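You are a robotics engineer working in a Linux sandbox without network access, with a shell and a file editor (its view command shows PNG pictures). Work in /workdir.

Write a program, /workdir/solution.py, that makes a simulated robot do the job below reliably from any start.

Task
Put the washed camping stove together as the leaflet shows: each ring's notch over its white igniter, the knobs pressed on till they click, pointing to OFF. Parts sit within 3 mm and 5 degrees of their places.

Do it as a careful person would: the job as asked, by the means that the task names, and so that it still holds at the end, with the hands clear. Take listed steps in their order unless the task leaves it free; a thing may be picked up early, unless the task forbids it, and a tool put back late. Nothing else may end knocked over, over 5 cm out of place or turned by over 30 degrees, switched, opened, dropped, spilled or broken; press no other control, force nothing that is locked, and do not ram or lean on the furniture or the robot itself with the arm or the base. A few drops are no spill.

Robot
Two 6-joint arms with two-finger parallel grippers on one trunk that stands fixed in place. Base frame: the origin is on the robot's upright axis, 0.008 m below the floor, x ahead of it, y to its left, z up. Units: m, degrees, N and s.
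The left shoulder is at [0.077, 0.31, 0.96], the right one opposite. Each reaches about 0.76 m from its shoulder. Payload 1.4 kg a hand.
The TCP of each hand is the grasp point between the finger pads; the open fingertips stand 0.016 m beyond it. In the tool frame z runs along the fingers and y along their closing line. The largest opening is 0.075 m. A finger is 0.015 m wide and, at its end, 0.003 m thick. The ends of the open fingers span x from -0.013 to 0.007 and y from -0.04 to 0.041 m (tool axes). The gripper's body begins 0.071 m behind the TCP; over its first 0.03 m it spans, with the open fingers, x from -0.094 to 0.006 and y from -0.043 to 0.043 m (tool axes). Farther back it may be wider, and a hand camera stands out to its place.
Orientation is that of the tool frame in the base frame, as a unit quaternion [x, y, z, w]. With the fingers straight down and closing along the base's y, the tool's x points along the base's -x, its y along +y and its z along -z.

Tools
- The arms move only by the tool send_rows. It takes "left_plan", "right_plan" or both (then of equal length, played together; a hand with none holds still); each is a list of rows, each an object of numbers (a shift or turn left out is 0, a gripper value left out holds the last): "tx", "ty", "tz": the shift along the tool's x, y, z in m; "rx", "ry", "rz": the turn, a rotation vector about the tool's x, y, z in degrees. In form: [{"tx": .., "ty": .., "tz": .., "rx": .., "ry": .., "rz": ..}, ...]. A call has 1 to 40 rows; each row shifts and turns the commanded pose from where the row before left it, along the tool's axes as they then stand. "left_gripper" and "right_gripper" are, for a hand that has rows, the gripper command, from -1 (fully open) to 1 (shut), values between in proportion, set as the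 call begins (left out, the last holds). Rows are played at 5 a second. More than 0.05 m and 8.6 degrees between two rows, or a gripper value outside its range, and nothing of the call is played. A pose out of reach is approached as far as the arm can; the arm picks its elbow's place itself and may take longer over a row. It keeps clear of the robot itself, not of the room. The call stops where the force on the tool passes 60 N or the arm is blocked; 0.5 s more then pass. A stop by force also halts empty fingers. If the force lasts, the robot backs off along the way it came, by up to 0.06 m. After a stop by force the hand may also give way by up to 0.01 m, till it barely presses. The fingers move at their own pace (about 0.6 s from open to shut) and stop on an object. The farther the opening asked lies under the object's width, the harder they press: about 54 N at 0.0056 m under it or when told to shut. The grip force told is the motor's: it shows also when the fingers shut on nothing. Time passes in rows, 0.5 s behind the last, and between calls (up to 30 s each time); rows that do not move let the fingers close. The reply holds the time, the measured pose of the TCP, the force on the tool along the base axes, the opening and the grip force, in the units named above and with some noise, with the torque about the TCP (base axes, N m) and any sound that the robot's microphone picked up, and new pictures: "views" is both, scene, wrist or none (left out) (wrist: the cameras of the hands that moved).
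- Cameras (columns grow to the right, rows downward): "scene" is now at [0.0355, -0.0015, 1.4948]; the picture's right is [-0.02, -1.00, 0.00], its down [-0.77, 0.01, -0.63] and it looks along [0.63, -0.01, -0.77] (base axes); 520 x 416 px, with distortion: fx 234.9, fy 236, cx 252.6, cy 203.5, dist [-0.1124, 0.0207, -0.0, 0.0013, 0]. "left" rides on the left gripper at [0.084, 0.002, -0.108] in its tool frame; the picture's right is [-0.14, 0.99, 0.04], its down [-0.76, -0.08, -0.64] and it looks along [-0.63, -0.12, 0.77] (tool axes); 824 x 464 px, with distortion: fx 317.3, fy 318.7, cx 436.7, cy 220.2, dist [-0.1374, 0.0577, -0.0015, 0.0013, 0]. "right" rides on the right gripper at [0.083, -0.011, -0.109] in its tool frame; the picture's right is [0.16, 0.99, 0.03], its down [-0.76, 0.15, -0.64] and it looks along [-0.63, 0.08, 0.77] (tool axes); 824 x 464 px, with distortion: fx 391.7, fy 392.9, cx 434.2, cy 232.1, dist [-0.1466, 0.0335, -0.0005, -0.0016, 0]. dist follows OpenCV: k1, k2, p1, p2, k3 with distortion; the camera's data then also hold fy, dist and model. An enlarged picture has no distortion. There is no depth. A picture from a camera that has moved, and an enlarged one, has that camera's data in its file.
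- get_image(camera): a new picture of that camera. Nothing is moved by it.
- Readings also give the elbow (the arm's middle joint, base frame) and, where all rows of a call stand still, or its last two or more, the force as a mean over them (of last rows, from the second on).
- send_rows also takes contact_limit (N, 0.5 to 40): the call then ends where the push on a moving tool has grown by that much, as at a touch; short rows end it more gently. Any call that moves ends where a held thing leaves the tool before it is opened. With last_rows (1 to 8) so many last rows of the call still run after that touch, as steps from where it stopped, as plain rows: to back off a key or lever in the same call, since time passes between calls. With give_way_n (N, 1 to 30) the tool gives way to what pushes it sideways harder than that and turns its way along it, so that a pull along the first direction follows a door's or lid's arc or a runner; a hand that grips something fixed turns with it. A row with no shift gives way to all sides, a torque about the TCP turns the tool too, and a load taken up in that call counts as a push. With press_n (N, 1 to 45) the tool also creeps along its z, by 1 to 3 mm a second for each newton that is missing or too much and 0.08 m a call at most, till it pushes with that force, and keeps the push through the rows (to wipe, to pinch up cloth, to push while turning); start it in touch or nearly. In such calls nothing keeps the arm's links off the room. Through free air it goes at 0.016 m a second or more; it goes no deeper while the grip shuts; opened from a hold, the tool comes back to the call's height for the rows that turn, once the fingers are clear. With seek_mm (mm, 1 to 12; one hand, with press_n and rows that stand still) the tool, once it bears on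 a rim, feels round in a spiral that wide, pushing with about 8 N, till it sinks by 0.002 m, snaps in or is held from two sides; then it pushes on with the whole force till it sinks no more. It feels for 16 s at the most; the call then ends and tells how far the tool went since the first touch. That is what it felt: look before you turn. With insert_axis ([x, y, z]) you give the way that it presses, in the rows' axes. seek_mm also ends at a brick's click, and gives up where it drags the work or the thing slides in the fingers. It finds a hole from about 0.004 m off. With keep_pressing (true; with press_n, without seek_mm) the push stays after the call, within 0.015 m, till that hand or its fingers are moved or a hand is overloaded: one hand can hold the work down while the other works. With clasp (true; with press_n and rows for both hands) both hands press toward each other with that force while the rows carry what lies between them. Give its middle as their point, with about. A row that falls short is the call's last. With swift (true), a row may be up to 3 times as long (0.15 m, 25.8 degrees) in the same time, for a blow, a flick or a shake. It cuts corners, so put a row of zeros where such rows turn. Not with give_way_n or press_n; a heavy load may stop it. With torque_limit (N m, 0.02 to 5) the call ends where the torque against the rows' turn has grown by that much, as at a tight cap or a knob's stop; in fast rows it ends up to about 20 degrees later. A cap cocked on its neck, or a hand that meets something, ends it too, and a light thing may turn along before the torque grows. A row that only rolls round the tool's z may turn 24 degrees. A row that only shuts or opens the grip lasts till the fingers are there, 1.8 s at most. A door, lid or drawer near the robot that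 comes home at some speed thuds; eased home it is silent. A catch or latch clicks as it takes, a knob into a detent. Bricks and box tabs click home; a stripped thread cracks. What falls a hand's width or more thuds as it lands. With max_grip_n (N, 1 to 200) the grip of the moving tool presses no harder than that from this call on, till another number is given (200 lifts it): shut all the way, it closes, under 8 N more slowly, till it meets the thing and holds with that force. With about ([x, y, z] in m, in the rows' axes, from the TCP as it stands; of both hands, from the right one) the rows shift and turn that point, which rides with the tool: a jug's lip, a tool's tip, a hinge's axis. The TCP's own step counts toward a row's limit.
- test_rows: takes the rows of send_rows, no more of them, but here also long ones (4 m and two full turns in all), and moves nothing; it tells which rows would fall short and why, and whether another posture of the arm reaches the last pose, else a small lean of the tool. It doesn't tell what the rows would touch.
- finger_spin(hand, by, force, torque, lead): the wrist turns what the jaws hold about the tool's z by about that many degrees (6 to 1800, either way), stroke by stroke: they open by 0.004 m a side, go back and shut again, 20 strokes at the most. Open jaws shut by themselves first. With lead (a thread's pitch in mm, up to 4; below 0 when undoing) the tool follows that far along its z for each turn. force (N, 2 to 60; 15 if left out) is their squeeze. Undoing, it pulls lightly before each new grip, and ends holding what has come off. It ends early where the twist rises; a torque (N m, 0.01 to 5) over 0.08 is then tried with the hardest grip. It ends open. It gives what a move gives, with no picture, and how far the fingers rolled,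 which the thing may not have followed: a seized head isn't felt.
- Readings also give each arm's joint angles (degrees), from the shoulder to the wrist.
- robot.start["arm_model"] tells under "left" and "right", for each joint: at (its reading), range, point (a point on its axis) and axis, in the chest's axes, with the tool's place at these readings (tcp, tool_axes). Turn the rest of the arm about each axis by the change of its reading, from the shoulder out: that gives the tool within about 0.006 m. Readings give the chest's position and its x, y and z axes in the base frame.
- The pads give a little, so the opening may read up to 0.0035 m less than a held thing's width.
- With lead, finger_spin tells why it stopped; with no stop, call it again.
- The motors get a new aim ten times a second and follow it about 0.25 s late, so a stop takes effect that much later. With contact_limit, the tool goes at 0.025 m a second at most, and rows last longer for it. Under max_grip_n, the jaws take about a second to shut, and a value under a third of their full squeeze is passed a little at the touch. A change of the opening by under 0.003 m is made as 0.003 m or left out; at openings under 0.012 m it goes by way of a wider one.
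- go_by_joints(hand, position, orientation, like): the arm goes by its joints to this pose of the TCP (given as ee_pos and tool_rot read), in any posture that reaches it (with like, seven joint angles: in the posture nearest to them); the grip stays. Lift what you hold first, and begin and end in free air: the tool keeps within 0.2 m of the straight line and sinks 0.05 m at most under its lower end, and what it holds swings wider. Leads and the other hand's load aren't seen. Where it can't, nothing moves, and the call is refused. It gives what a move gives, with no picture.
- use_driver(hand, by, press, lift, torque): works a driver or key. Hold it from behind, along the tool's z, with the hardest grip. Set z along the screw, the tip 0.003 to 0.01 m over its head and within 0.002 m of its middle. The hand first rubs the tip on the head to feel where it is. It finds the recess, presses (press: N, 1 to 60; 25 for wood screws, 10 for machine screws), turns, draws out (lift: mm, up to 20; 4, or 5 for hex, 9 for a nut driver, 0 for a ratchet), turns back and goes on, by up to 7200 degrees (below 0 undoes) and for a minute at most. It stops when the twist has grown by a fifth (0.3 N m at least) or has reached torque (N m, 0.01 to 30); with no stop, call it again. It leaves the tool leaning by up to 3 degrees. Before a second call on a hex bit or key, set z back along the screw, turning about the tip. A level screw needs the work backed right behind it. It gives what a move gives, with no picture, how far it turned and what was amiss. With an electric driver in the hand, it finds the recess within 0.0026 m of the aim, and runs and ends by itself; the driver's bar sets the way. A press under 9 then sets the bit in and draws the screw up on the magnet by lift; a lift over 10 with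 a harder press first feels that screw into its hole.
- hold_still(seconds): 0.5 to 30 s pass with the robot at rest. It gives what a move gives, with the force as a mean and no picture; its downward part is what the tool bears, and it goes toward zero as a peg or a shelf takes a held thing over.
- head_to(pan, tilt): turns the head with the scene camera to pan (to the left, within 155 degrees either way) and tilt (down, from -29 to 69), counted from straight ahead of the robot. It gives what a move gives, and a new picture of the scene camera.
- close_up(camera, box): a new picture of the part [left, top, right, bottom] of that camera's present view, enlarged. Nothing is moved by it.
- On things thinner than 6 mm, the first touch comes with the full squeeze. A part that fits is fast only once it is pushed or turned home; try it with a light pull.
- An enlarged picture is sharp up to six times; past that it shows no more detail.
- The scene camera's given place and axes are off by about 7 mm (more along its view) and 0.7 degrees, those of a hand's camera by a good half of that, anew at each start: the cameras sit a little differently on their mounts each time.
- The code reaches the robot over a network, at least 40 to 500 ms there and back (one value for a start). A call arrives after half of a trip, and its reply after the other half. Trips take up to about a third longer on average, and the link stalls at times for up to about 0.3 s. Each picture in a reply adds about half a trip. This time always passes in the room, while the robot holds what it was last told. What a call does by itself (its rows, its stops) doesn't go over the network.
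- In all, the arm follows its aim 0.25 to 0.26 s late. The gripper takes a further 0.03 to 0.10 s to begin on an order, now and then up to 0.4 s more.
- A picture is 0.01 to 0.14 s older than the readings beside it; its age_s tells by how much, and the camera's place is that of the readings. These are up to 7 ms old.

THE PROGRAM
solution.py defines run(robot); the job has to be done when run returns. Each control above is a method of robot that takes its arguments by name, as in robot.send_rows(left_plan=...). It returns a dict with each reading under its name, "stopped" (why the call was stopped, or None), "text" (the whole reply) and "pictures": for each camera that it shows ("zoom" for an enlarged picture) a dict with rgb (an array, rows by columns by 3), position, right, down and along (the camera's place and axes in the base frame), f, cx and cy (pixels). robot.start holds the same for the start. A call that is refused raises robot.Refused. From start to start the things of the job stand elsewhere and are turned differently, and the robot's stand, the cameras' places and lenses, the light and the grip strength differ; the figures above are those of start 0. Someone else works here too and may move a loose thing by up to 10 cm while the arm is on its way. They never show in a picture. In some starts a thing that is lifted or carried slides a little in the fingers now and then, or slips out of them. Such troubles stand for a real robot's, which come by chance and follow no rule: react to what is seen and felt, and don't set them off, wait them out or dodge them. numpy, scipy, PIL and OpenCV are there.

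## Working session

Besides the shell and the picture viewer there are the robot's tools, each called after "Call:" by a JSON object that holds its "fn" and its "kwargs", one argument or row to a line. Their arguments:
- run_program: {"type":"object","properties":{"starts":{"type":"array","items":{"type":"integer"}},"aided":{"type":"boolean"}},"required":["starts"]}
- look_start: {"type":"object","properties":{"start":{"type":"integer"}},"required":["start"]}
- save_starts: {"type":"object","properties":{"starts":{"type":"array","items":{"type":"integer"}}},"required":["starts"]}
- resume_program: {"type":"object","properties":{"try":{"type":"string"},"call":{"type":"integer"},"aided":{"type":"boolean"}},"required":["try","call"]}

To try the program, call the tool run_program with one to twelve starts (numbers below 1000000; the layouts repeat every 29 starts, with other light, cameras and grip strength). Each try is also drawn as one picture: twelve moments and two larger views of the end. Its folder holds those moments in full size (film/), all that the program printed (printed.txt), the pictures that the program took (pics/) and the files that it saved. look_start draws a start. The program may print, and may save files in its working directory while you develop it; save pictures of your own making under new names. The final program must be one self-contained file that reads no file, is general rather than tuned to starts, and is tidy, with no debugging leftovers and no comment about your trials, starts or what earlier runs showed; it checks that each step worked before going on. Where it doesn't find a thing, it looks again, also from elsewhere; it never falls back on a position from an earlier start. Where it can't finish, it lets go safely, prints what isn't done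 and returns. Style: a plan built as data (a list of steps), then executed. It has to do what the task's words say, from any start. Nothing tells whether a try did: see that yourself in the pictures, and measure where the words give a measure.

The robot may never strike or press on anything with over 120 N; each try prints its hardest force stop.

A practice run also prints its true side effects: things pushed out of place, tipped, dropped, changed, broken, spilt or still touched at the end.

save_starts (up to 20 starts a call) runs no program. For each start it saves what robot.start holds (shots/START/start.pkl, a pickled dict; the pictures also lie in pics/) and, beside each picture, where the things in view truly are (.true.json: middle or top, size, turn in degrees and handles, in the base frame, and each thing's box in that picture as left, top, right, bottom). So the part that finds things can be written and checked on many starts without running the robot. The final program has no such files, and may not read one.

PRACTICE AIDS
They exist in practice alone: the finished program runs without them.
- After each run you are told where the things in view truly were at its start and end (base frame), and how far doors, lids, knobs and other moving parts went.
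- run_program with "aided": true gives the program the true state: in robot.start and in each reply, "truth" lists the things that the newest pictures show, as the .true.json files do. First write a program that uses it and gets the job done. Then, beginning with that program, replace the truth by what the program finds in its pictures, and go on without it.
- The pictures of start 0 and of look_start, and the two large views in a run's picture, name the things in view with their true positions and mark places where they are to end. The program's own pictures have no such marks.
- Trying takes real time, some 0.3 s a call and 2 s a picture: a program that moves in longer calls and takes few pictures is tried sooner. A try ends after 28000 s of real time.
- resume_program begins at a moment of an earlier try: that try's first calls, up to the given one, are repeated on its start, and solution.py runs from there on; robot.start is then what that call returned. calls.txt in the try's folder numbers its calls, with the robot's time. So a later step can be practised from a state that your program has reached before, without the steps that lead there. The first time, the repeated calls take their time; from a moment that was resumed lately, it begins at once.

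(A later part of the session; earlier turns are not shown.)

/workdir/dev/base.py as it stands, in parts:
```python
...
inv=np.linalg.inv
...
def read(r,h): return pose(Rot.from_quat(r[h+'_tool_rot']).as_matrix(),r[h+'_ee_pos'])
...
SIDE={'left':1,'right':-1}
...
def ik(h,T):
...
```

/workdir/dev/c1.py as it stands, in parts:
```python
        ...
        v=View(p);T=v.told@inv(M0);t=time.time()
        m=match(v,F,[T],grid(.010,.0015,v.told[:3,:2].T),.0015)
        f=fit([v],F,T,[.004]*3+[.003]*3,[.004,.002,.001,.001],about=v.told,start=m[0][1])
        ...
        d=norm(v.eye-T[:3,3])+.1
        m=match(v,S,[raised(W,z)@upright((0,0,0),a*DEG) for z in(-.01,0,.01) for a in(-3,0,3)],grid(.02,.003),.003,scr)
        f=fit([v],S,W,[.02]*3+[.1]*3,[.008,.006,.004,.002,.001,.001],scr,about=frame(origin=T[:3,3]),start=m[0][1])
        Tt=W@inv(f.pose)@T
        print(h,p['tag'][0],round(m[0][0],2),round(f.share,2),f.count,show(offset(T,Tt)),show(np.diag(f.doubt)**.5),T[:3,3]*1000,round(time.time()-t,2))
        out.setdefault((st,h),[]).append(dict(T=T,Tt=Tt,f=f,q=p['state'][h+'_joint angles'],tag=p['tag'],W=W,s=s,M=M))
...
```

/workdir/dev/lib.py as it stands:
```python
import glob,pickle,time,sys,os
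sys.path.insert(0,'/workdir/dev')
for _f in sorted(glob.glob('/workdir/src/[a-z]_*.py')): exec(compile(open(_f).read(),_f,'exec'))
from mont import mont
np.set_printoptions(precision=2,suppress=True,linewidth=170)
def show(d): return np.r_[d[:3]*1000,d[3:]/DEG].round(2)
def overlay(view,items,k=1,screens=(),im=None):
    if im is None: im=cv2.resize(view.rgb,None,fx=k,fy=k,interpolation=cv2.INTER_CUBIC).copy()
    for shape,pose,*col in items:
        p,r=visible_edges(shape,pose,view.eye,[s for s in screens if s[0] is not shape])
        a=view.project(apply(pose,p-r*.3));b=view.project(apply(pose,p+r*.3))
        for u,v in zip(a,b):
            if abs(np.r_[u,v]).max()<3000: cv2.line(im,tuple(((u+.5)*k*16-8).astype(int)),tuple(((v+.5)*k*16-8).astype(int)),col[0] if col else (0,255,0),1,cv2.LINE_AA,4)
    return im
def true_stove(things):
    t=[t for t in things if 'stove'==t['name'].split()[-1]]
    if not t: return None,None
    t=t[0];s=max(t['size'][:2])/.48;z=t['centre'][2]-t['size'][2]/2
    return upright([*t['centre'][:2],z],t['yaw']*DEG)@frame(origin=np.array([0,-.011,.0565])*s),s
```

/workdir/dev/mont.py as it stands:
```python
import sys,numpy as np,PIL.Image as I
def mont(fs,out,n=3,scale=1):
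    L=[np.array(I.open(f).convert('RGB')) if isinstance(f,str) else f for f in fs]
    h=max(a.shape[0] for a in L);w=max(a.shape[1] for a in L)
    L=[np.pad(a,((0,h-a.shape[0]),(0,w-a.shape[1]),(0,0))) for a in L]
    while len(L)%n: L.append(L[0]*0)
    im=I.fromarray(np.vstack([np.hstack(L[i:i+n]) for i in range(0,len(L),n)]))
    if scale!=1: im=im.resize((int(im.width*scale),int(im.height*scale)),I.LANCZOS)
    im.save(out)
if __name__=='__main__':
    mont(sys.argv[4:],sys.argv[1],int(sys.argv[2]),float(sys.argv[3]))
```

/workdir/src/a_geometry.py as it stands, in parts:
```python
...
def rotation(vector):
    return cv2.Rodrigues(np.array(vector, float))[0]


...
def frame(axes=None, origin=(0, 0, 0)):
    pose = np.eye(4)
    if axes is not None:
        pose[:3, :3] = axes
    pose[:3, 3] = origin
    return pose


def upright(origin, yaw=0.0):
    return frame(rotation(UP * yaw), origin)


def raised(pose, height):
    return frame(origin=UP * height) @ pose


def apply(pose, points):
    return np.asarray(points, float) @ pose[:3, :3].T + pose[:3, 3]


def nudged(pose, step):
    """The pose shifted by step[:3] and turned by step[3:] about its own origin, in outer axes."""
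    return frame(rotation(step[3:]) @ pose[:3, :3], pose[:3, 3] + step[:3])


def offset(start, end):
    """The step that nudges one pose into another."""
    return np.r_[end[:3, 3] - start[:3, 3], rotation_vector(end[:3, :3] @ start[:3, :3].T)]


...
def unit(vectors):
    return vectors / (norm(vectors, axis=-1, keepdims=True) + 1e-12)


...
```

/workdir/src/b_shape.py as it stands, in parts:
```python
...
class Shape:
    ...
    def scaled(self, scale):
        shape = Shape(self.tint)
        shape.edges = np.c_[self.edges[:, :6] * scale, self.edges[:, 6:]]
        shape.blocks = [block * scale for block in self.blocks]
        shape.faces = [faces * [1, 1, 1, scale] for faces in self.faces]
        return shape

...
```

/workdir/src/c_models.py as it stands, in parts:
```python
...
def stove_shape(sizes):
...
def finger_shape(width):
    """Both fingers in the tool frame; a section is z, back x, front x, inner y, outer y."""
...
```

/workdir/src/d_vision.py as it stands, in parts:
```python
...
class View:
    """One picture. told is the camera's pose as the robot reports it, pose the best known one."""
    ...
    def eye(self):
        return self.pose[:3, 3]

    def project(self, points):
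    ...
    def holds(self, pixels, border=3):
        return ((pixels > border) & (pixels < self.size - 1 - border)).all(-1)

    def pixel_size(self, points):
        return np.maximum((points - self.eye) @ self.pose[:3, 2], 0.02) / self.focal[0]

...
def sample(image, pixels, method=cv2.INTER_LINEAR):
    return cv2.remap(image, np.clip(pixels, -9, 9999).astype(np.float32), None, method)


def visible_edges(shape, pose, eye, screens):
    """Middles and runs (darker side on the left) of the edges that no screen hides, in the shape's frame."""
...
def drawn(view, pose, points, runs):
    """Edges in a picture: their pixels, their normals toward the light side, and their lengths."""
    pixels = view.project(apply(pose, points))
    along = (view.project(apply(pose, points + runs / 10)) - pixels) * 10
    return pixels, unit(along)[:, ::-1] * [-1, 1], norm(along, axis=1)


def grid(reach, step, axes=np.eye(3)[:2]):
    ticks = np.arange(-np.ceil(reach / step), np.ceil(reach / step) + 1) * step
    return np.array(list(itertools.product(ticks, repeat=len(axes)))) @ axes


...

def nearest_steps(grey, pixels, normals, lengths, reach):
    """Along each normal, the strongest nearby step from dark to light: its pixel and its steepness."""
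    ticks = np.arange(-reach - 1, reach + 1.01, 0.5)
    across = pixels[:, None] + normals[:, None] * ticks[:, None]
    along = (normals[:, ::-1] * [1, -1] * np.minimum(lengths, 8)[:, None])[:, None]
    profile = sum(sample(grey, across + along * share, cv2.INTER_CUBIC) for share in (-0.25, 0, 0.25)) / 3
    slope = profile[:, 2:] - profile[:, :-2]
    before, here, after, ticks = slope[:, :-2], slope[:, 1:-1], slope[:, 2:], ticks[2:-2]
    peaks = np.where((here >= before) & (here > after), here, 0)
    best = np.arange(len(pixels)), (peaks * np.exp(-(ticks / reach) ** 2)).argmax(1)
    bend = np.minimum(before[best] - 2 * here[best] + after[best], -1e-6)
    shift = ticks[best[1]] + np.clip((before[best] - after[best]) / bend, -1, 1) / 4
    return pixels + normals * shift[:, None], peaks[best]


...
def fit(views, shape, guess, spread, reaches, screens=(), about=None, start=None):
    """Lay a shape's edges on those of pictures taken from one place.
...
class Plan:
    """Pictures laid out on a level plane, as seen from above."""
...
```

```bash
cd /workdir && python - <<'EOF'
import re
s=open('src/d_vision.py').read()
old=s[s.index('def grid('):s.index('def nearest_steps')]
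new='''def grid(reach, step, axes):
    ticks = np.arange(-np.ceil(reach / step), np.ceil(reach / step) + 1) * step
    return np.array(list(itertools.product(ticks, repeat=len(axes)))) @ axes


def shifts(reach, step, axes=np.eye(3)[:2]):
    return np.array([frame(origin=shift) for shift in grid(reach, step, axes)])


def turns(reach, step, centre):
    return frame(origin=centre) @ [frame(rotation(turn)) for turn in grid(reach, step, np.eye(3))] @ frame(origin=-centre)


def match(view, shape, poses, moves, grain, screens=(), keep=1):
    """Try each move on each pose of the shape; (score, pose) of every pose's best few, the best first."""
    results = []
    for pose in poses:
        points, runs = visible_edges(shape, pose, view.eye, screens)
        pixels, normals, lengths = drawn(view, pose, points, runs)
        used = np.flatnonzero(view.holds(pixels))
        used = used[::1 + len(used) // 300]
        if len(used) < 12:
            continue
        points = apply(pose, points[used])
        blur = max(0.75, round(2 * grain / np.median(view.pixel_size(points))) / 2)
        weights = np.minimum(lengths[used], 4 * blur)
        moved = points @ moves[:, :3, :3].transpose(0, 2, 1) + moves[:, None, :3, 3]
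        slopes = sample(view.slopes(shape.tint, blur), view.project(moved))
        scores = dot(slopes, normals[used]) @ weights / weights.sum()
        results += [(scores[i], moves[i] @ pose) for i in np.argsort(-scores)[:keep]]
    return sorted(results, key=lambda result: -result[0])


'''
open('src/d_vision.py','w').write(s.replace(old,new))
s=open('dev/c1.py').read()
s=s.replace("grid(.010,.0015,v.told[:3,:2].T)","shifts(.010,.0015,v.told[:3,:2].T)")
s=s.replace("""        m=match(v,S,[raised(W,z)@upright((0,0,0),a*DEG) for z in(-.01,0,.01) for a in(-3,0,3)],grid(.02,.003),.003,scr)
        f=fit([v],S,W,[.02]*3+[.1]*3,[.008,.006,.004,.002,.001,.001],scr,about=frame(origin=T[:3,3]),start=m[0][1])
""","""        m=match(v,S,turns(6*DEG,3*DEG,T[:3,3])@W if last is None else turns(1*DEG,1*DEG,T[:3,3])@T@inv(nudged(T,last))@W,shifts(.012,.003),.002,scr)
        f=max([fit([v],S,W,[.02]*3+[.1]*3,[.008,.006,.004,.004,.002,.002,.001,.001],scr,about=frame(origin=T[:3,3]),start=x[1]) for x in m[:4]],key=lambda f:f.share)
        if f.share>.8: last=offset(T,W@inv(f.pose)@T)
""").replace("Ms=[]","Ms=[];last=None").replace("show(np.diag(f.doubt)**.5),T[:3,3]*1000","(T[:3,3]*1000).round(1)").replace("        print(h,p['tag'][0]","        if p['tag']=='cal':print(h,p['tag'][0]")
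open('dev/c1.py','w').write(s)
EOF
cd dev && python c1.py 0 6 9 11
```

```text
start 0 scale 0.9645833333333335 0.9606102812186295 [-16.88  -9.13  -6.49  -0.26   1.24  -0.69]
left mount [-1.53  2.3  -6.    0.06 -0.04 -0.05] [0.02 0.03 0.09 0.02 0.01 0.01]
left c 0.59 0.9 326 [-3.41  1.48  3.09 -1.26 -0.76 -0.82] [486.9 255.1 889.7] 0.51
left c 0.76 0.93 373 [-3.6   0.72  0.05 -1.1  -0.08 -1.06] [533.5 117.6 881.7] 0.24
left c 0.81 0.98 315 [-1.38  0.77  2.39 -1.48 -0.81 -0.68] [573.9 159.  881.7] 0.21
left c 0.83 0.98 337 [-2.99  3.75  1.45 -0.81 -0.71 -1.02] [572.4  78.  875.7] 0.21
left c 0.63 0.95 382 [-2.77  1.18 -2.   -0.97  0.34 -0.5 ] [532.8  51.6 882.5] 0.23
left c 0.71 0.97 323 [-3.52  1.1   0.55 -0.86 -0.48 -1.17] [528.   16.2 880.6] 0.22
left c 0.68 0.93 379 [-4.17  0.4  -0.11 -0.88 -0.06 -1.24] [508.6  78.1 878.6] 0.25
left c 0.72 0.9 355 [-3.53 -0.64  1.56 -1.32 -0.17 -0.86] [554.  111.3 883.1] 0.26
left c 0.69 0.94 455 [-4.34  0.51  1.22 -0.81 -0.47 -1.38] [565.7 116.9 877.5] 0.25
left c 0.74 0.94 340 [-3.93  0.4   2.74 -0.84 -0.96 -1.27] [482.1 184.3 878.4] 0.23
left c 0.67 0.93 411 [-3.47  1.4   0.27 -1.07 -0.06 -0.84] [491.9 120.2 882.3] 0.23
left c 0.84 0.95 332 [-2.97 -0.76  1.4  -1.31 -0.34 -0.83] [526.5 161.3 891.9] 0.22
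right mount [ 2.35 -1.15 -1.23  0.06  0.18 -0.02] [0.02 0.04 0.04 0.01 0.01 0.01]
right c 0.64 0.94 336 [ -2.79 -11.22  -7.22   1.05   5.29  -0.81] [503.3 -66.6 881.9] 0.5
right c 0.7 0.96 438 [ -0.89 -13.64 -14.11   0.2    5.17  -0.22] [533.3  24.9 883.2] 0.28
right c 0.83 0.91 358 [ -2.48 -11.16 -11.53   0.84   5.04  -0.56] [553.1 -35.2 881.7] 0.25
right c 0.83 0.95 391 [ -0.69 -12.65 -11.41   0.63   4.81  -1.47] [500.3  -4.8 901.6] 0.25
right c 0.7 0.91 306 [ -2.85  -5.28 -11.13   1.6    4.6   -0.06] [ 442.7 -162.4  882. ] 0.23
right c 0.73 0.92 273 [ -1.06 -11.95 -10.19   1.     4.55  -1.77] [506.3 -44.9 882.1] 0.21
right c 0.75 0.92 308 [-4.57 -7.37 -5.6   1.93  5.04 -0.46] [ 548.1 -135.5  881.3] 0.22
right c 0.82 0.93 270 [-3.28 -9.21 -8.06  1.53  4.94 -0.98] [ 508.  -119.1  879.1] 0.22
right c 0.71 0.99 358 [ -0.49 -14.2  -14.23  -0.25   5.07  -0.85] [483.9  74.6 885.3] 0.23
right c 0.71 0.93 225 [ -2.37 -10.63  -9.4    0.58   4.99  -1.38] [475.1 -37.  876.2] 0.22
right c 0.72 0.94 259 [-3.4  -7.97 -9.97  1.14  4.88 -0.47] [ 460.8 -109.4  878. ] 0.22
right c 0.73 0.9 295 [-4.07 -4.84 -6.42  2.28  4.77 -0.42] [ 510.4 -180.2  882.6] 0.23
start 6 scale 1.0416666666666667 1.0386896411611932 [ 1.38  8.83  1.44  0.56 -0.01 -0.01]
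left mount [-4.87 -3.82  4.7  -0.38  0.09  0.24] [0.02 0.02 0.05 0.01 0.01 0.01]
left c 0.6 0.93 313 [-1.57  6.41 -5.78  0.89  4.77 -2.23] [492.3 238.2 900.9] 0.43
left c 0.79 0.98 294 [ 1.35 10.84 -6.28  1.52  3.33 -1.97] [530.2  85.3 885. ] 0.2
left c 0.65 0.98 337 [ 0.28 12.41 -8.05  2.73  5.05 -2.1 ] [540.1 109.  882.1] 0.22
left c 0.28 0.95 335 [-0.37  5.4  -4.2   0.87  3.62 -2.26] [534.2 161.5 881.5] 0.22
left c 0.53 0.92 374 [  2.11  11.71 -11.87   2.75   3.54  -2.14] [541.   68.3 875.2] 0.23
left c 0.72 0.95 354 [-12.91  11.45  -7.56   3.21   5.5   -2.42] [542.1  43.1 881.9] 0.23
left c 0.43 0.97 388 [  2.16  12.95 -10.55   3.35   3.47  -2.49] [499.3   5.7 876.2] 0.25
left c 0.75 0.97 443 [ 0.91 11.98 -9.49  3.37  4.5  -2.41] [504.   69.2 878.2] 0.26
left c 0.77 0.98 446 [  0.39   9.19 -11.37   2.84   4.34  -2.43] [548.5 105.6 878.7] 0.22
left c 0.26 0.32 99 [  0.84  -2.66 -24.74  -0.28   2.71  -2.06] [569.5 310.2 883.4] 0.22
left c 0.75 0.94 370 [  1.16   7.43 -11.58   2.33   4.16  -2.53] [458.  168.8 882.6] 0.24
left c 0.74 0.99 358 [ 0.75 12.68 -7.47  2.82  4.85 -2.14] [497.5 110.3 882.1] 0.22
right mount [-0.25 -0.14 -6.29  0.13 -0.04 -0.15] [0.02 0.03 0.04 0.01 0.01 0.01]
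right c 0.52 0.92 353 [-2.85 -1.57 -6.3  -2.72  2.5   0.46] [ 570.7 -189.2  880.1] 0.49
right c 0.46 0.97 425 [ 3.04 -7.26 -2.61 -4.17  0.95  0.39] [417.3 -39.8 887. ] 0.25
right c 0.75 0.94 265 [ 1.15 -2.83 -8.48 -3.51  1.59 -0.04] [497.1 -52.3 881.7] 0.22
right c 0.87 0.97 332 [ 2.44 -6.45 -8.13 -3.98  1.28 -0.44] [523.4  25.8 882.2] 0.24
right c 0.8 0.94 326 [-0.05 -4.55 -7.29 -3.88  1.62 -0.12] [535.1 -27.5 873.9] 0.24
right c 0.76 0.92 255 [-7.71 -3.23 -3.8  -3.65  1.9   1.04] [520.8 -82.6 930.3] 0.23
right c 0.83 0.99 406 [ 2.15 -7.42 -2.93 -4.23  1.07  0.34] [474.8  -0.1 894.8] 0.26
right c 0.59 0.97 358 [ 0.25 -2.58 -7.02 -3.46  2.05 -0.37] [ 421.5 -164.2  879.8] 0.28
right c 0.56 0.98 342 [ 1.83 -6.58 -2.17 -4.11  1.29  0.56] [475.4 -37.8 879.6] 0.27
right c 0.71 0.95 344 [-0.43 -0.82 -8.19 -3.11  2.17 -0.01] [ 536.2 -126.9  882.5] 0.29
right c 0.8 0.94 303 [ 0.39 -4.82 -5.9  -3.49  1.93 -0.1 ] [ 490.7 -111.5  877.6] 0.26
right c 0.7 0.93 359 [ 2.07 -7.45 -5.1  -4.4   0.65  0.28] [468.3  76.  880.7] 0.24
start 9 scale 1.0750000000000002 1.09730537421777 [19.41  1.1  -0.14 -0.   -0.12 -0.61]
left mount [-1.51 -1.46  4.73 -0.01 -0.01  0.04] [0.03 0.04 0.06 0.01 0.01 0.01]
left c 0.74 0.94 427 [ 0.02  6.6  -2.98 -0.09  1.68  0.09] [440.8 -25.  932.5] 0.52
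left c 0.48 0.94 369 [-1.29  1.48  1.06 -1.94  1.11  0.29] [527.6 259.2 891.6] 0.25
left c 0.81 0.95 343 [-2.62  0.38 -1.92 -1.73  1.08  0.14] [408.1 272.3 890.7] 0.26
left c 0.85 0.91 312 [-1.2   4.54 -2.06 -0.9   1.72  0.43] [536.9 102.4 894.1] 0.26
left c 0.81 0.95 276 [-1.95  3.21  0.4  -1.42  1.43  0.06] [502.  148.8 879.9] 0.24
left c 0.77 0.98 348 [-1.62  4.74 -3.56 -0.92  1.55  0.05] [487.5 158.1 881.3] 0.28
left c 0.75 0.94 378 [-1.38  3.51 -0.12 -0.95  1.44  0.22] [478.9 107.7 886.1] 0.32
left c 0.83 0.96 267 [-1.07  0.78  1.06 -1.94  1.14  0.47] [530.9 260.9 881.7] 0.3
left c 0.83 0.96 316 [-1.72  2.96  0.08 -1.8   1.18  0.57] [483.9 224.  878. ] 0.24
left c 0.69 0.91 393 [-0.27  5.78 -0.96 -0.75  1.71  0.47] [507.2  48.1 882.1] 0.25
left c 0.84 0.97 334 [-2.42  3.46 -2.89 -0.87  1.38 -0.47] [505.9 129.8 877.4] 0.28
left c 0.83 0.91 343 [-0.56  5.9  -3.66 -0.63  1.75  0.42] [501.7  94.7 882.5] 0.25
right mount [-3.82 -3.43  5.21  0.26  0.16 -0.19] [0.02 0.03 0.05 0.01 0.01 0.01]
right c 0.6 0.93 347 [ 0.6  -8.86 -8.09 -1.79  2.62 -2.31] [492.8 -12.  881.1] 0.52
right c 0.69 0.87 223 [-2.48 -3.99 -3.3  -1.06  3.9  -1.8 ] [ 514.4 -188.4  884.9] 0.26
right c 0.53 0.93 254 [ -1.38 -10.97 -10.51  -2.82   3.13  -1.89] [506.9  83.  878.2] 0.24
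right c 0.48 0.94 205 [-2.7  -5.91 -2.93 -1.85  2.93 -2.11] [ 475.9 -126.3  925.2] 0.22
right c 0.72 0.98 399 [  1.94  -9.77 -11.4   -2.38   2.36  -1.95] [434.5  87.7 880.4] 0.23
right c 0.58 0.83 320 [-4.77 -7.19 -6.09 -1.56  4.07 -2.08] [ 568.1 -119.   881.4] 0.24
right c 0.45 0.99 373 [ 3.69 -9.38 -6.2  -2.12  1.25 -2.11] [424.   18.  896.7] 0.22
right c 0.57 0.94 344 [-1.08 -7.76 -8.57 -2.29  3.31 -1.92] [469.   -3.2 881.6] 0.23
right c 0.77 0.97 368 [  1.94 -10.29 -11.06  -2.24   2.39  -2.07] [482.5  99.9 882.7] 0.22
right c 0.79 0.94 367 [ 0.17 -8.77 -9.11 -1.95  2.56 -2.2 ] [523.6  37.1 881.6] 0.24
right c 0.76 0.97 367 [-0.12 -5.21 -8.88 -1.13  2.51 -1.8 ] [439.4 -92.  882.3] 0.22
right c 0.78 0.94 333 [-2.04 -5.73 -7.49 -1.54  3.71 -1.87] [533.2 -63.1 882.4] 0.23
start 11 scale 1.08125 1.0921465941633288 [-10.33   7.63 -12.62   0.35   0.55   0.85]
left mount [ 2.84  1.19  0.51  0.13  0.25 -0.11] [0.04 0.03 0.02 0.01 0.02 0.01]
left c 0.45 0.99 367 [-1.24  2.01 -0.41 -0.99  0.03 -0.59] [526.6 103.8 881. ] 0.46
left c 0.88 0.99 376 [-1.5   0.77  0.03 -0.88 -0.05 -0.94] [408.3 150.8 878.5] 0.23
left c 0.86 0.99 250 [-0.75  1.87 -0.9  -0.65 -0.2  -0.68] [498.2 -10.6 882.3] 0.22
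left c 0.79 0.97 372 [-2.05  1.93 -2.82 -0.27  0.51 -1.1 ] [462.4  11.3 880.8] 0.24
left c 0.86 0.99 377 [-2.12 -0.22 -2.51 -0.6   0.19 -0.92] [450.  -36.8 882.4] 0.24
left c 0.78 0.97 256 [-1.58 -0.68 -0.26 -0.87 -0.32 -0.76] [488.9  65.2 876.6] 0.22
left c 0.85 0.97 348 [-1.81  2.42 -1.01 -0.14 -0.13 -1.12] [494.7 -21.7 878.6] 0.22
left c 0.73 0.99 341 [-2.51  2.31 -4.2  -0.3   0.78 -0.6 ] [462.5 -54.5 881.2] 0.22
left c 0.88 0.99 321 [-2.73  0.47 -3.22 -0.12  0.01 -1.25] [447.5 -86.3 879.1] 0.22
left c 0.79 0.97 477 [-1.77  1.81 -3.02 -0.18  0.43 -1.05] [436.9 -29.3 877.8] 0.25
left c 0.88 0.99 343 [-2.04  1.38 -2.56 -0.68  0.52 -0.91] [483.5  -3.  883.2] 0.22
left c 0.86 0.98 437 [-3.06 -0.13 -1.29 -0.22  0.08 -1.44] [488.1  11.7 877.8] 0.23
right mount [ 1.81  2.32 -2.59 -0.13  0.08 -0.01] [0.03 0.03 0.03 0.01 0.02 0.01]
right c 0.48 0.98 342 [-0.18 -1.49  3.58 -1.23 -3.13  1.6 ] [ 411.5 -271.2  937.6] 0.49
right c 0.85 0.98 322 [-4.58  2.57  5.53 -1.14 -2.22  1.32] [ 547.3 -114.1  881. ] 0.22
right c 0.76 0.97 399 [-2.95  2.62  7.02 -0.83 -3.41  0.59] [422.8 -66.  884.6] 0.25
right c 0.83 0.97 267 [-1.73  3.91  3.86 -0.48 -3.94  1.2 ] [505.7 -45.  880.3] 0.22
right c 0.8 0.93 313 [-1.32 -1.72  2.55 -1.65 -3.5   1.43] [ 501.8 -285.3  889.4] 0.24
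right c 0.76 0.99 406 [-2.84  3.08  4.14 -0.6  -2.56  1.39] [ 391.2 -137.4  907.8] 0.24
right c 0.76 0.94 383 [-2.02  1.68  5.22 -1.03 -3.86  0.86] [ 431.7 -153.2  880.6] 0.24
right c 0.75 0.96 455 [-3.09  3.75  2.45 -0.53 -2.51  1.59] [495.1 -45.1 927.6] 0.24
right c 0.71 0.93 384 [-4.03  4.1   6.22 -0.95 -3.24  0.97] [466.9 -62.9 890.4] 0.23
right c 0.76 0.94 387 [-2.23  2.63  0.68 -0.68 -2.83  2.18] [ 417.  -168.2  960.2] 0.23
right c 0.74 0.98 478 [-3.14  3.07  4.95 -0.69 -2.63  1.31] [474.  -79.1 884.2] 0.23
right c 0.8 0.97 433 [-2.4   3.22  5.22 -1.41 -3.06  0.88] [ 492.2 -131.7  877.5] 0.24
```

```bash
cd /workdir && cat > dev/c2.py <<'EOF'
from lib import *
from base import ik,SIDE
from scipy.optimize import minimize
D=pickle.load(open('/workdir/v/cal.pkl','rb'))
def chain(h,q):
    T=frame(origin=[.06,.3*SIDE[h],.96]);ax=[];X,Y,Z=np.eye(3)
    for a,ang,link in zip([Z,Y,Y,Y,Z,X],[q[0],q[1]-np.pi/2,q[2],q[3],q[4],q[5]],[[.02,0,0],[.264,0,0],[.245,0,.06],[.074,0,0],[0,0,0],[.1663,0,-.044]]):
        ax.append((T[:3,:3]@a,T[:3,3].copy()));T=T@frame(rotation(a*ang))@frame(origin=link)
    return ax,T
def feats(h,T):
    q=ik(h,T);ax,E=chain(h,q);p=T[:3,3];assert norm(E[:3,3]-p)<1e-6
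    J=np.array([np.r_[np.cross(a,p-o),a] for a,o in ax]).T
    B=np.eye(6);B[:3,3:]=np.cross(np.eye(3),p-ax[0][1]).T
    R=np.kron(np.eye(2),T[:3,:3])
    wr=ax[4][1]+T[:3,2]*.06
    tau=np.array([-np.cross(a,wr-o)[2] for a,o in ax])
    links=np.array([np.r_[unit(ax[i+1][1]-ax[i][1]),0,0,0] for i in(0,1,2,3)]).T
    return dict(jo123=J[:,:3],jo456=J[:,3:],bt=B[:,:3],br=B[:,3:],tt=R[:,:3],tr=R[:,3:],sag=(J*tau)[:,:3],sagw=(J*tau)[:,3:],gear=J*q,link=links),J
names=['jo123','jo456','bt','br','tt','tr','sag','sagw','gear','link']
data=[]
for (st,h),L in D.items():
    L=[d for d in L if d['tag']=='cal' and d['f'].share>.8 and not(st=='6' and offset(d['T'],d['Tt'])[0]<-.007)]
    F=[feats(h,d['T']) for d in L]
    data.append((st,h,{k:np.vstack([f[0][k] for f in F]) for k in names},[f[1] for f in F],[d['f'].doubt for d in L],np.concatenate([offset(d['T'],d['Tt']) for d in L])))
from scipy.linalg import block_diag
def K(x,d):
    s=np.exp(x);n=len(names)
    return sum(s[i]**2*d[2][k]@d[2][k].T for i,k in enumerate(names))+block_diag(*[J*s[n:n+6]**2@J.T+C*s[n+6]**2 for J,C in zip(d[3],d[4])])
def nll(x):
    t=0
    for d in data:
        k=K(x,d);t+=.5*d[5]@np.linalg.solve(k,d[5])+.5*np.linalg.slogdet(k)[1]
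    return t
x0=np.log([.01,.02,.001,.002,.002,.005,.02,.05,.003,.001]+[.002]*6+[2])
r=minimize(nll,x0,method='L-BFGS-B');print(r.fun,dict(zip(names+['b1','b2','b3','b4','b5','b6','m'],np.exp(r.x).round(4).tolist())))
for d in data:
    k=K(r.x,d);Ki=inv(k);a=Ki@d[5];s=np.exp(r.x)
    loo=np.array([np.linalg.solve(Ki[i:i+6,i:i+6],a[i:i+6]) for i in range(0,len(a),6)])
    print(d[0],d[1],'loo',show(loo.std(0)),{n:((s[i]**2*d[2][n].T@a)*(1000 if n in('bt','tt','link') else 1/DEG)).round(1).tolist() for i,n in enumerate(names) if s[i]>3e-4})
EOF
cd dev && python c2.py
```

```text
-3368.963871640401 {'jo123': 0.007, 'jo456': 0.0388, 'bt': 0.0068, 'br': 0.0116, 'tt': 0.0005, 'tr': 0.0021, 'sag': 0.0176, 'sagw': 0.0491, 'gear': 0.0007, 'link': 0.001, 'b1': 0.0019, 'b2': 0.0007, 'b3': 0.0005, 'b4': 0.0008, 'b5': 0.0007, 'b6': 0.0007, 'm': 1.5318}
0 left loo [0.55 1.02 0.57 0.05 0.06 0.15] {'jo123': [0.1, 0.1, 0.1], 'jo456': [-1.1, -1.8, 0.7], 'bt': [-4.4, 2.0, -1.0], 'br': [0.2, -1.0, 0.3], 'tt': [0.4, 0.0, -0.2], 'tr': [0.0, -0.0, 0.0], 'sag': [0.0, 1.1, 0.8], 'sagw': [0.2, 3.2, -0.0], 'gear': [0.0, 0.0, 0.0, 0.0, -0.0, -0.0], 'link': [-0.3, -0.3, 0.5, -1.9]}
0 right loo [0.62 0.84 0.34 0.04 0.05 0.11] {'jo123': [-0.3, 0.4, -0.1], 'jo456': [3.3, 3.9, 1.8], 'bt': [11.9, -5.2, -3.2], 'br': [-0.8, -0.6, -0.7], 'tt': [-0.2, -0.0, -0.4], 'tr': [0.1, 0.2, 0.0], 'sag': [0.0, 0.5, -0.1], 'sagw': [2.3, 2.7, -0.0], 'gear': [-0.0, 0.0, -0.0, 0.0, -0.0, -0.0], 'link': [-0.1, -0.7, -0.3, -1.3]}
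6 left loo [0.49 1.34 0.65 0.05 0.12 0.16] {'jo123': [0.1, 0.5, -0.4], 'jo456': [4.5, -1.0, 2.4], 'bt': [17.1, 2.0, -3.2], 'br': [0.1, -0.8, 0.2], 'tt': [-0.2, -0.2, 0.1], 'tr': [0.1, 0.1, 0.0], 'sag': [0.0, 0.6, 0.0], 'sagw': [2.4, 2.3, 0.0], 'gear': [0.0, -0.0, 0.0, -0.0, -0.0, -0.0], 'link': [-0.1, -1.2, -0.2, -1.0]}
6 right loo [0.65 0.98 0.26 0.03 0.02 0.11] {'jo123': [0.1, 0.1, -0.4], 'jo456': [3.6, -2.4, -0.9], 'bt': [9.7, 5.9, -4.4], 'br': [0.2, -0.5, 0.2], 'tt': [0.3, 0.5, -0.2], 'tr': [-0.1, 0.1, -0.0], 'sag': [0.0, 0.9, -0.6], 'sagw': [1.7, 1.2, -0.0], 'gear': [0.0, 0.0, -0.0, 0.0, -0.0, 0.0], 'link': [-0.1, -0.6, 0.0, -0.6]}
9 left loo [0.39 0.67 0.46 0.04 0.06 0.1 ] {'jo123': [0.2, 0.3, 0.3], 'jo456': [1.1, -2.1, -0.1], 'bt': [5.4, 1.6, -4.3], 'br': [-0.0, -1.3, 0.5], 'tt': [-0.1, 0.1, -0.5], 'tr': [-0.1, -0.0, -0.0], 'sag': [0.0, 0.8, 0.3], 'sagw': [0.4, 2.0, -0.0], 'gear': [0.0, 0.0, 0.0, -0.0, -0.0, -0.0], 'link': [-0.8, 0.0, -0.0, -0.9]}
9 right loo [1.05 0.84 0.8  0.04 0.09 0.13] {'jo123': [-0.0, 0.6, -0.3], 'jo456': [3.3, -0.5, 2.2], 'bt': [10.1, -0.5, -6.6], 'br': [-0.0, -1.2, -0.0], 'tt': [-0.3, 0.9, -0.6], 'tr': [-0.0, 0.1, -0.0], 'sag': [0.0, 1.3, -1.0], 'sagw': [2.0, 2.5, 0.0], 'gear': [0.0, 0.0, -0.0, 0.0, -0.0, -0.0], 'link': [-0.5, -0.6, 0.1, -1.6]}
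11 left loo [0.63 1.09 0.23 0.07 0.07 0.14] {'jo123': [0.1, 0.4, 0.0], 'jo456': [-0.6, -1.6, 0.8], 'bt': [-3.0, 1.9, -1.5], 'br': [0.1, -1.1, 0.3], 'tt': [-0.6, -0.0, 0.1], 'tr': [0.1, 0.1, 0.0], 'sag': [0.0, 1.1, 0.3], 'sagw': [1.2, 3.4, -0.0], 'gear': [0.0, 0.0, 0.0, -0.0, -0.0, -0.1], 'link': [-0.1, -0.6, 0.1, -0.6]}
11 right loo [0.49 1.06 0.58 0.11 0.08 0.13] {'jo123': [0.1, 0.3, 0.1], 'jo456': [-2.6, -1.2, -1.7], 'bt': [-13.4, 0.7, 0.2], 'br': [0.2, -1.0, 0.2], 'tt': [-1.0, 0.0, -0.1], 'tr': [0.2, 0.1, -0.0], 'sag': [0.0, 1.1, 0.2], 'sagw': [3.1, 1.3, -0.0], 'gear': [-0.0, 0.0, -0.0, -0.0, -0.0, -0.0], 'link': [0.6, -0.3, 0.2, -0.3]}
```

```bash
cd /workdir && cat > dev/s1.py <<'EOF'
from lib import *
ims=[]
for st in (0,6,9,11):
  L=pickle.load(open(f'/workdir/runs/011_start{st}/log.pkl','rb'))
  for p in L:
    W,s=true_stove(p['truth'])
    if W is not None: break
  V=[View(p) for p in L[:6]]
  S=stove_shape(['medium','small','large']).scaled(s)
  f=fit(V[1:4],S,L[0]['W'],[.03]*3+[.02]*3,[.006,.004,.002,.002])
  f=fit(V[4:6],S,f.pose,[.03]*3+[.02]*3,[.004,.002,.002,.001])
  print(f.share,show(offset(W,f.pose)),show(np.diag(f.doubt)**.5))
  for v in V: v.pose=W@inv(f.pose)@v.told
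  print(show(offset(v.told,v.pose)))
  P=Plan(V[:4],W[2,3]-.0565*s+.01)
  ims.append(P.rgb[::-1,::-1].astype(np.uint8))
mont(ims,'/workdir/v/a.png',2,.8)
EOF
cd dev && python s1.py
```

```text
0.9382604075500025 [-14.76  -9.26  -9.4   -0.24   1.19  -0.66] [0.17 0.04 0.2  0.04 0.03 0.03]
[ 1.13 -0.57 -3.39  0.24 -1.19  0.66]
0.9208500936467738 [ 2.33  8.67 -0.1   0.6   0.04  0.04] [0.15 0.04 0.18 0.03 0.03 0.02]
[-2.9  -0.96  0.32 -0.6  -0.04 -0.04]
0.9524300190579029 [ 8.15 -1.99 13.8   0.04 -0.08 -0.56] [0.1  0.04 0.12 0.02 0.02 0.02]
[ -5.9   -2.79 -12.98  -0.04   0.08   0.56]
0.9509801215209118 [-15.76   7.8   -5.47   0.34   0.65   0.83] [0.09 0.03 0.11 0.02 0.03 0.02]
[ 8.67  3.85 -0.8  -0.34 -0.65 -0.83]
```

View /workdir/v/a.png

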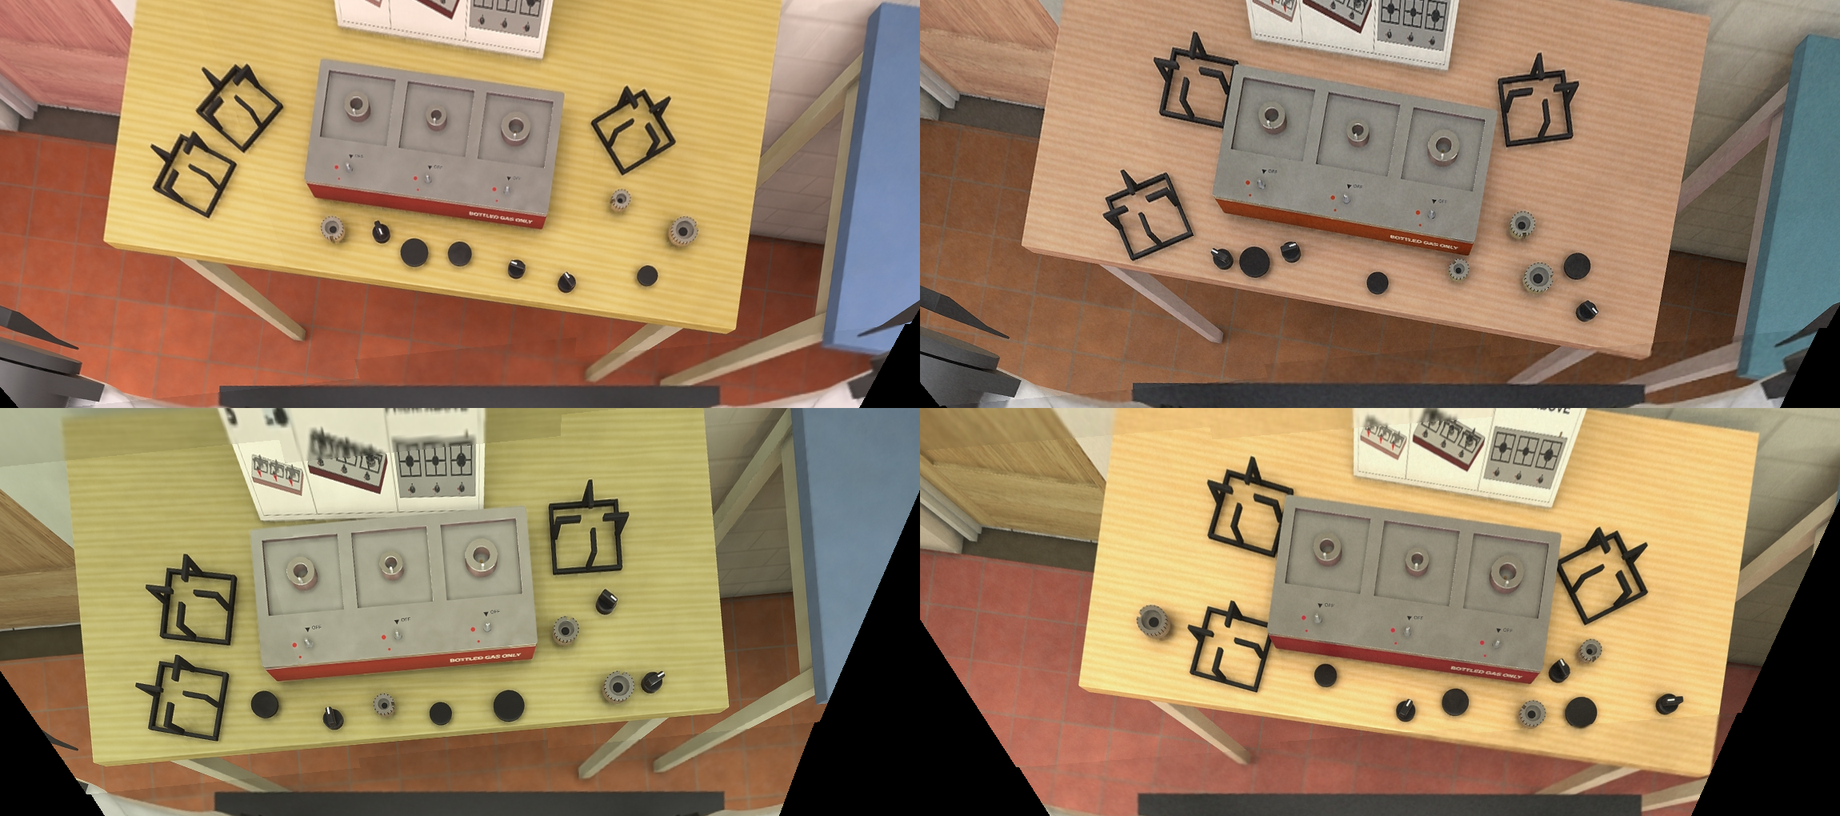

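```bash
cd /workdir && cat > dev/c3.py <<'EOF'
exec(open('c2.py').read().split("names=")[0])
from scipy.linalg import block_diag
names=['jo123','jo456','bt','br','tt','tr','sag','sagw','link']+[f'p{i}' for i in range(6)]
for w in(.1,):
 data=[]
 for (st,h),L in D.items():
    play=np.zeros(6);q0=ik(h,frame(np.diag([-1.,1,-1]),[.35,.3*SIDE[h],1]))
    for d in L:
        q=ik(h,d['T']);play=np.clip(play-(q-q0)/(w*DEG),-1,1);d['dq']=(q-q0)/DEG;q0=q;d['play']=play
    L=[d for d in L if d['f'].share>.8 and not(st=='6' and offset(d['T'],d['Tt'])[0]<-.007)]
    F=[feats(h,d['T']) for d in L]
    for f,d in zip(F,L):
        for i in range(6): f[0][f'p{i}']=f[1][:,i:i+1]*d['play'][i]
    data.append((st,h,{k:np.vstack([f[0][k] for f in F]) for k in names},[f[1] for f in F],[d['f'].doubt for d in L],np.concatenate([offset(d['T'],d['Tt']) for d in L]),L))
 def K(x,d):
    s=np.exp(x);n=len(names)
    return sum(s[i]**2*d[2][k]@d[2][k].T for i,k in enumerate(names))+block_diag(*[J*s[n:n+6]**2@J.T+C*s[n+6]**2 for J,C in zip(d[3],d[4])])
 def nll(x):
    t=0
    for d in data:
        k=K(x,d);t+=.5*d[5]@np.linalg.solve(k,d[5])+.5*np.linalg.slogdet(k)[1]
    return t
 x0=np.log([.01,.02,.001,.002,.002,.005,.02,.05,.001]+[.001]*12+[2])
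 r=minimize(nll,x0,method='L-BFGS-B',options=dict(maxiter=40));print(w,r.fun,dict(zip(names+['b1','b2','b3','b4','b5','b6','m'],np.exp(r.x).round(4).tolist())))
 for d in data:
    k=K(r.x,d);Ki=inv(k);a=Ki@d[5];s=np.exp(r.x)
    loo=np.array([np.linalg.solve(Ki[i:i+6,i:i+6],a[i:i+6]) for i in range(0,len(a),6)])
    print(d[0],d[1],'loo',show(loo.std(0)),[((s[i]**2*d[2][n].T@a)/DEG).round(2).tolist() for i,n in enumerate(names) if n[0] in 'ps'])
for h in('left','right'):
  for d in D['6',h]:
    e=offset(d['T'],d['Tt'])
    if e[0]<-.007 or d['f'].share<.8: print(h,show(e),d['q'],ik(h,d['T'])/DEG,d['dq'])
EOF
cd dev && OMP_NUM_THREADS=1 python c3.py
```

```text
0.1 -7490.824869390766 {'jo123': 0.0071, 'jo456': 0.0395, 'bt': 0.0071, 'br': 0.0121, 'tt': 0.001, 'tr': 0.002, 'sag': 0.0265, 'sagw': 0.0894, 'link': 0.0011, 'p0': 0.0019, 'p1': 0.0005, 'p2': 0.0002, 'p3': 0.0, 'p4': 0.0007, 'p5': 0.0006, 'b1': 0.0008, 'b2': 0.0006, 'b3': 0.0005, 'b4': 0.0005, 'b5': 0.0005, 'b6': 0.0006, 'm': 1.0666}
0 left loo [0.28 0.32 0.36 0.05 0.04 0.07] [[0.0, 1.14, -0.0], [1.72, 11.06, 0.0], [0.12], [0.02], [0.01], [-0.0], [0.0], [0.02]]
0 right loo [0.35 0.43 0.45 0.03 0.04 0.07] [[0.0, 1.05, -1.14], [4.0, 6.75, 0.0], [0.09], [0.03], [-0.0], [-0.0], [0.02], [0.02]]
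6 left loo [0.22 0.51 0.43 0.03 0.08 0.09] [[0.0, 0.5, -0.86], [3.42, 5.08, -0.0], [0.12], [0.02], [-0.0], [-0.0], [0.03], [0.04]]
6 right loo [0.4  0.37 0.29 0.02 0.03 0.06] [[0.0, 1.63, -2.32], [2.99, 3.18, 0.0], [0.12], [0.01], [-0.0], [-0.0], [0.03], [0.02]]
9 left loo [0.3  0.48 0.33 0.04 0.05 0.08] [[0.0, 1.07, -0.59], [1.01, 4.32, 0.0], [0.09], [-0.01], [-0.01], [-0.0], [0.04], [0.03]]
9 right loo [0.61 0.52 0.52 0.02 0.06 0.08] [[0.0, 2.12, -2.5], [3.35, 2.17, 0.0], [0.08], [0.02], [-0.01], [0.0], [0.06], [0.04]]
11 left loo [0.39 0.46 0.24 0.05 0.05 0.07] [[0.0, 1.33, -0.56], [2.35, 8.02, -0.0], [0.12], [0.02], [0.01], [0.0], [0.01], [0.03]]
11 right loo [0.32 0.41 0.46 0.08 0.08 0.09] [[0.0, 1.07, -0.9], [3.14, 5.01, 0.0], [0.11], [0.04], [0.02], [0.0], [0.08], [0.04]]
left [-12.91  11.45  -7.56   3.21   5.5   -2.42] [34.8, 66.0, 0.0, 27.3, 74.9, 126.0, 70.6] [-34.8129  65.9878  27.4081  74.8304  36.0535 -70.6166] [-10.2514  27.9575 -55.66    53.1208  41.6791 -77.8315]
left [  0.84  -2.66 -24.74  -0.28   2.71  -2.06] [-4.1, 48.9, 0.0, 57.0, 59.1, 68.5, -54.3] [  4.2465  48.8088  57.2904  58.8452 -21.4726  54.4671] [ 28.662   12.1254 -27.1292  36.0495 -34.4225  71.1741]
right [-7.71 -3.23 -3.8  -3.65  1.9   1.04] [24.2, 56.3, 0.0, 31.9, 78.6, 75.7, -47.0] [ 24.1355  56.5381  31.5193  78.7452  14.3401 -47.0588] [ -5.6346  10.1661 -35.0467  43.0658  13.871  -46.1566]
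```

```bash
cd /workdir && cat > dev/c4.py <<'EOF'
from lib import *
from base import ik
D=pickle.load(open('/workdir/v/cal.pkl','rb'))
L=pickle.load(open(f'/workdir/runs/011_start6/log.pkl','rb'));ims=[];F=finger_shape(.075)
for h in('left','right'):
  for d,p in zip(D['6',h],[p for p in L if p['cam']==h]):
    e=offset(d['T'],d['Tt'])
    if e[0]<-.007 or d['f'].share<.8:
        v=View(p);v.pose=d['T']@d['M'];S=stove_shape(['medium','small','large']).scaled(d['s'])
        ims.append(overlay(v,[(S,d['f'].pose),(F,d['T'],(255,255,0))],screens=[(F,d['T'])]));print(p['age_s'],show(np.diag(d['f'].doubt)**.5))
mont(ims,'/workdir/v/a.png',2)
for k in D: print(k,sorted(round(ik(k[1],d['T'])[2]/DEG) for d in D[k] if d['tag']=='cal'))
EOF
cd dev && python c4.py
```

```text
0.075 [0.11 0.11 0.09 0.02 0.04 0.04]
0.073 [0.19 0.63 0.6  0.08 0.13 0.05]
0.088 [0.18 0.14 0.22 0.03 0.06 0.03]
('0', 'left') [33, 34, 44, 63, 66, 73, 75, 81, 84, 88, 97, 114]
('0', 'right') [39, 44, 52, 61, 65, 68, 81, 85, 86, 99, 105, 121]
('6', 'left') [27, 57, 61, 63, 69, 74, 83, 83, 84, 84, 92, 118]
('6', 'right') [32, 47, 49, 58, 64, 67, 68, 83, 85, 87, 89, 127]
('9', 'left') [32, 41, 51, 54, 60, 67, 68, 81, 87, 92, 102, 117]
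('9', 'right') [37, 39, 53, 60, 66, 69, 72, 75, 77, 83, 85, 114]
('11', 'left') [33, 36, 39, 39, 47, 65, 66, 77, 81, 83, 88, 112]
('11', 'right') [37, 69, 70, 73, 81, 83, 97, 97, 100, 105, 115, 115]
```

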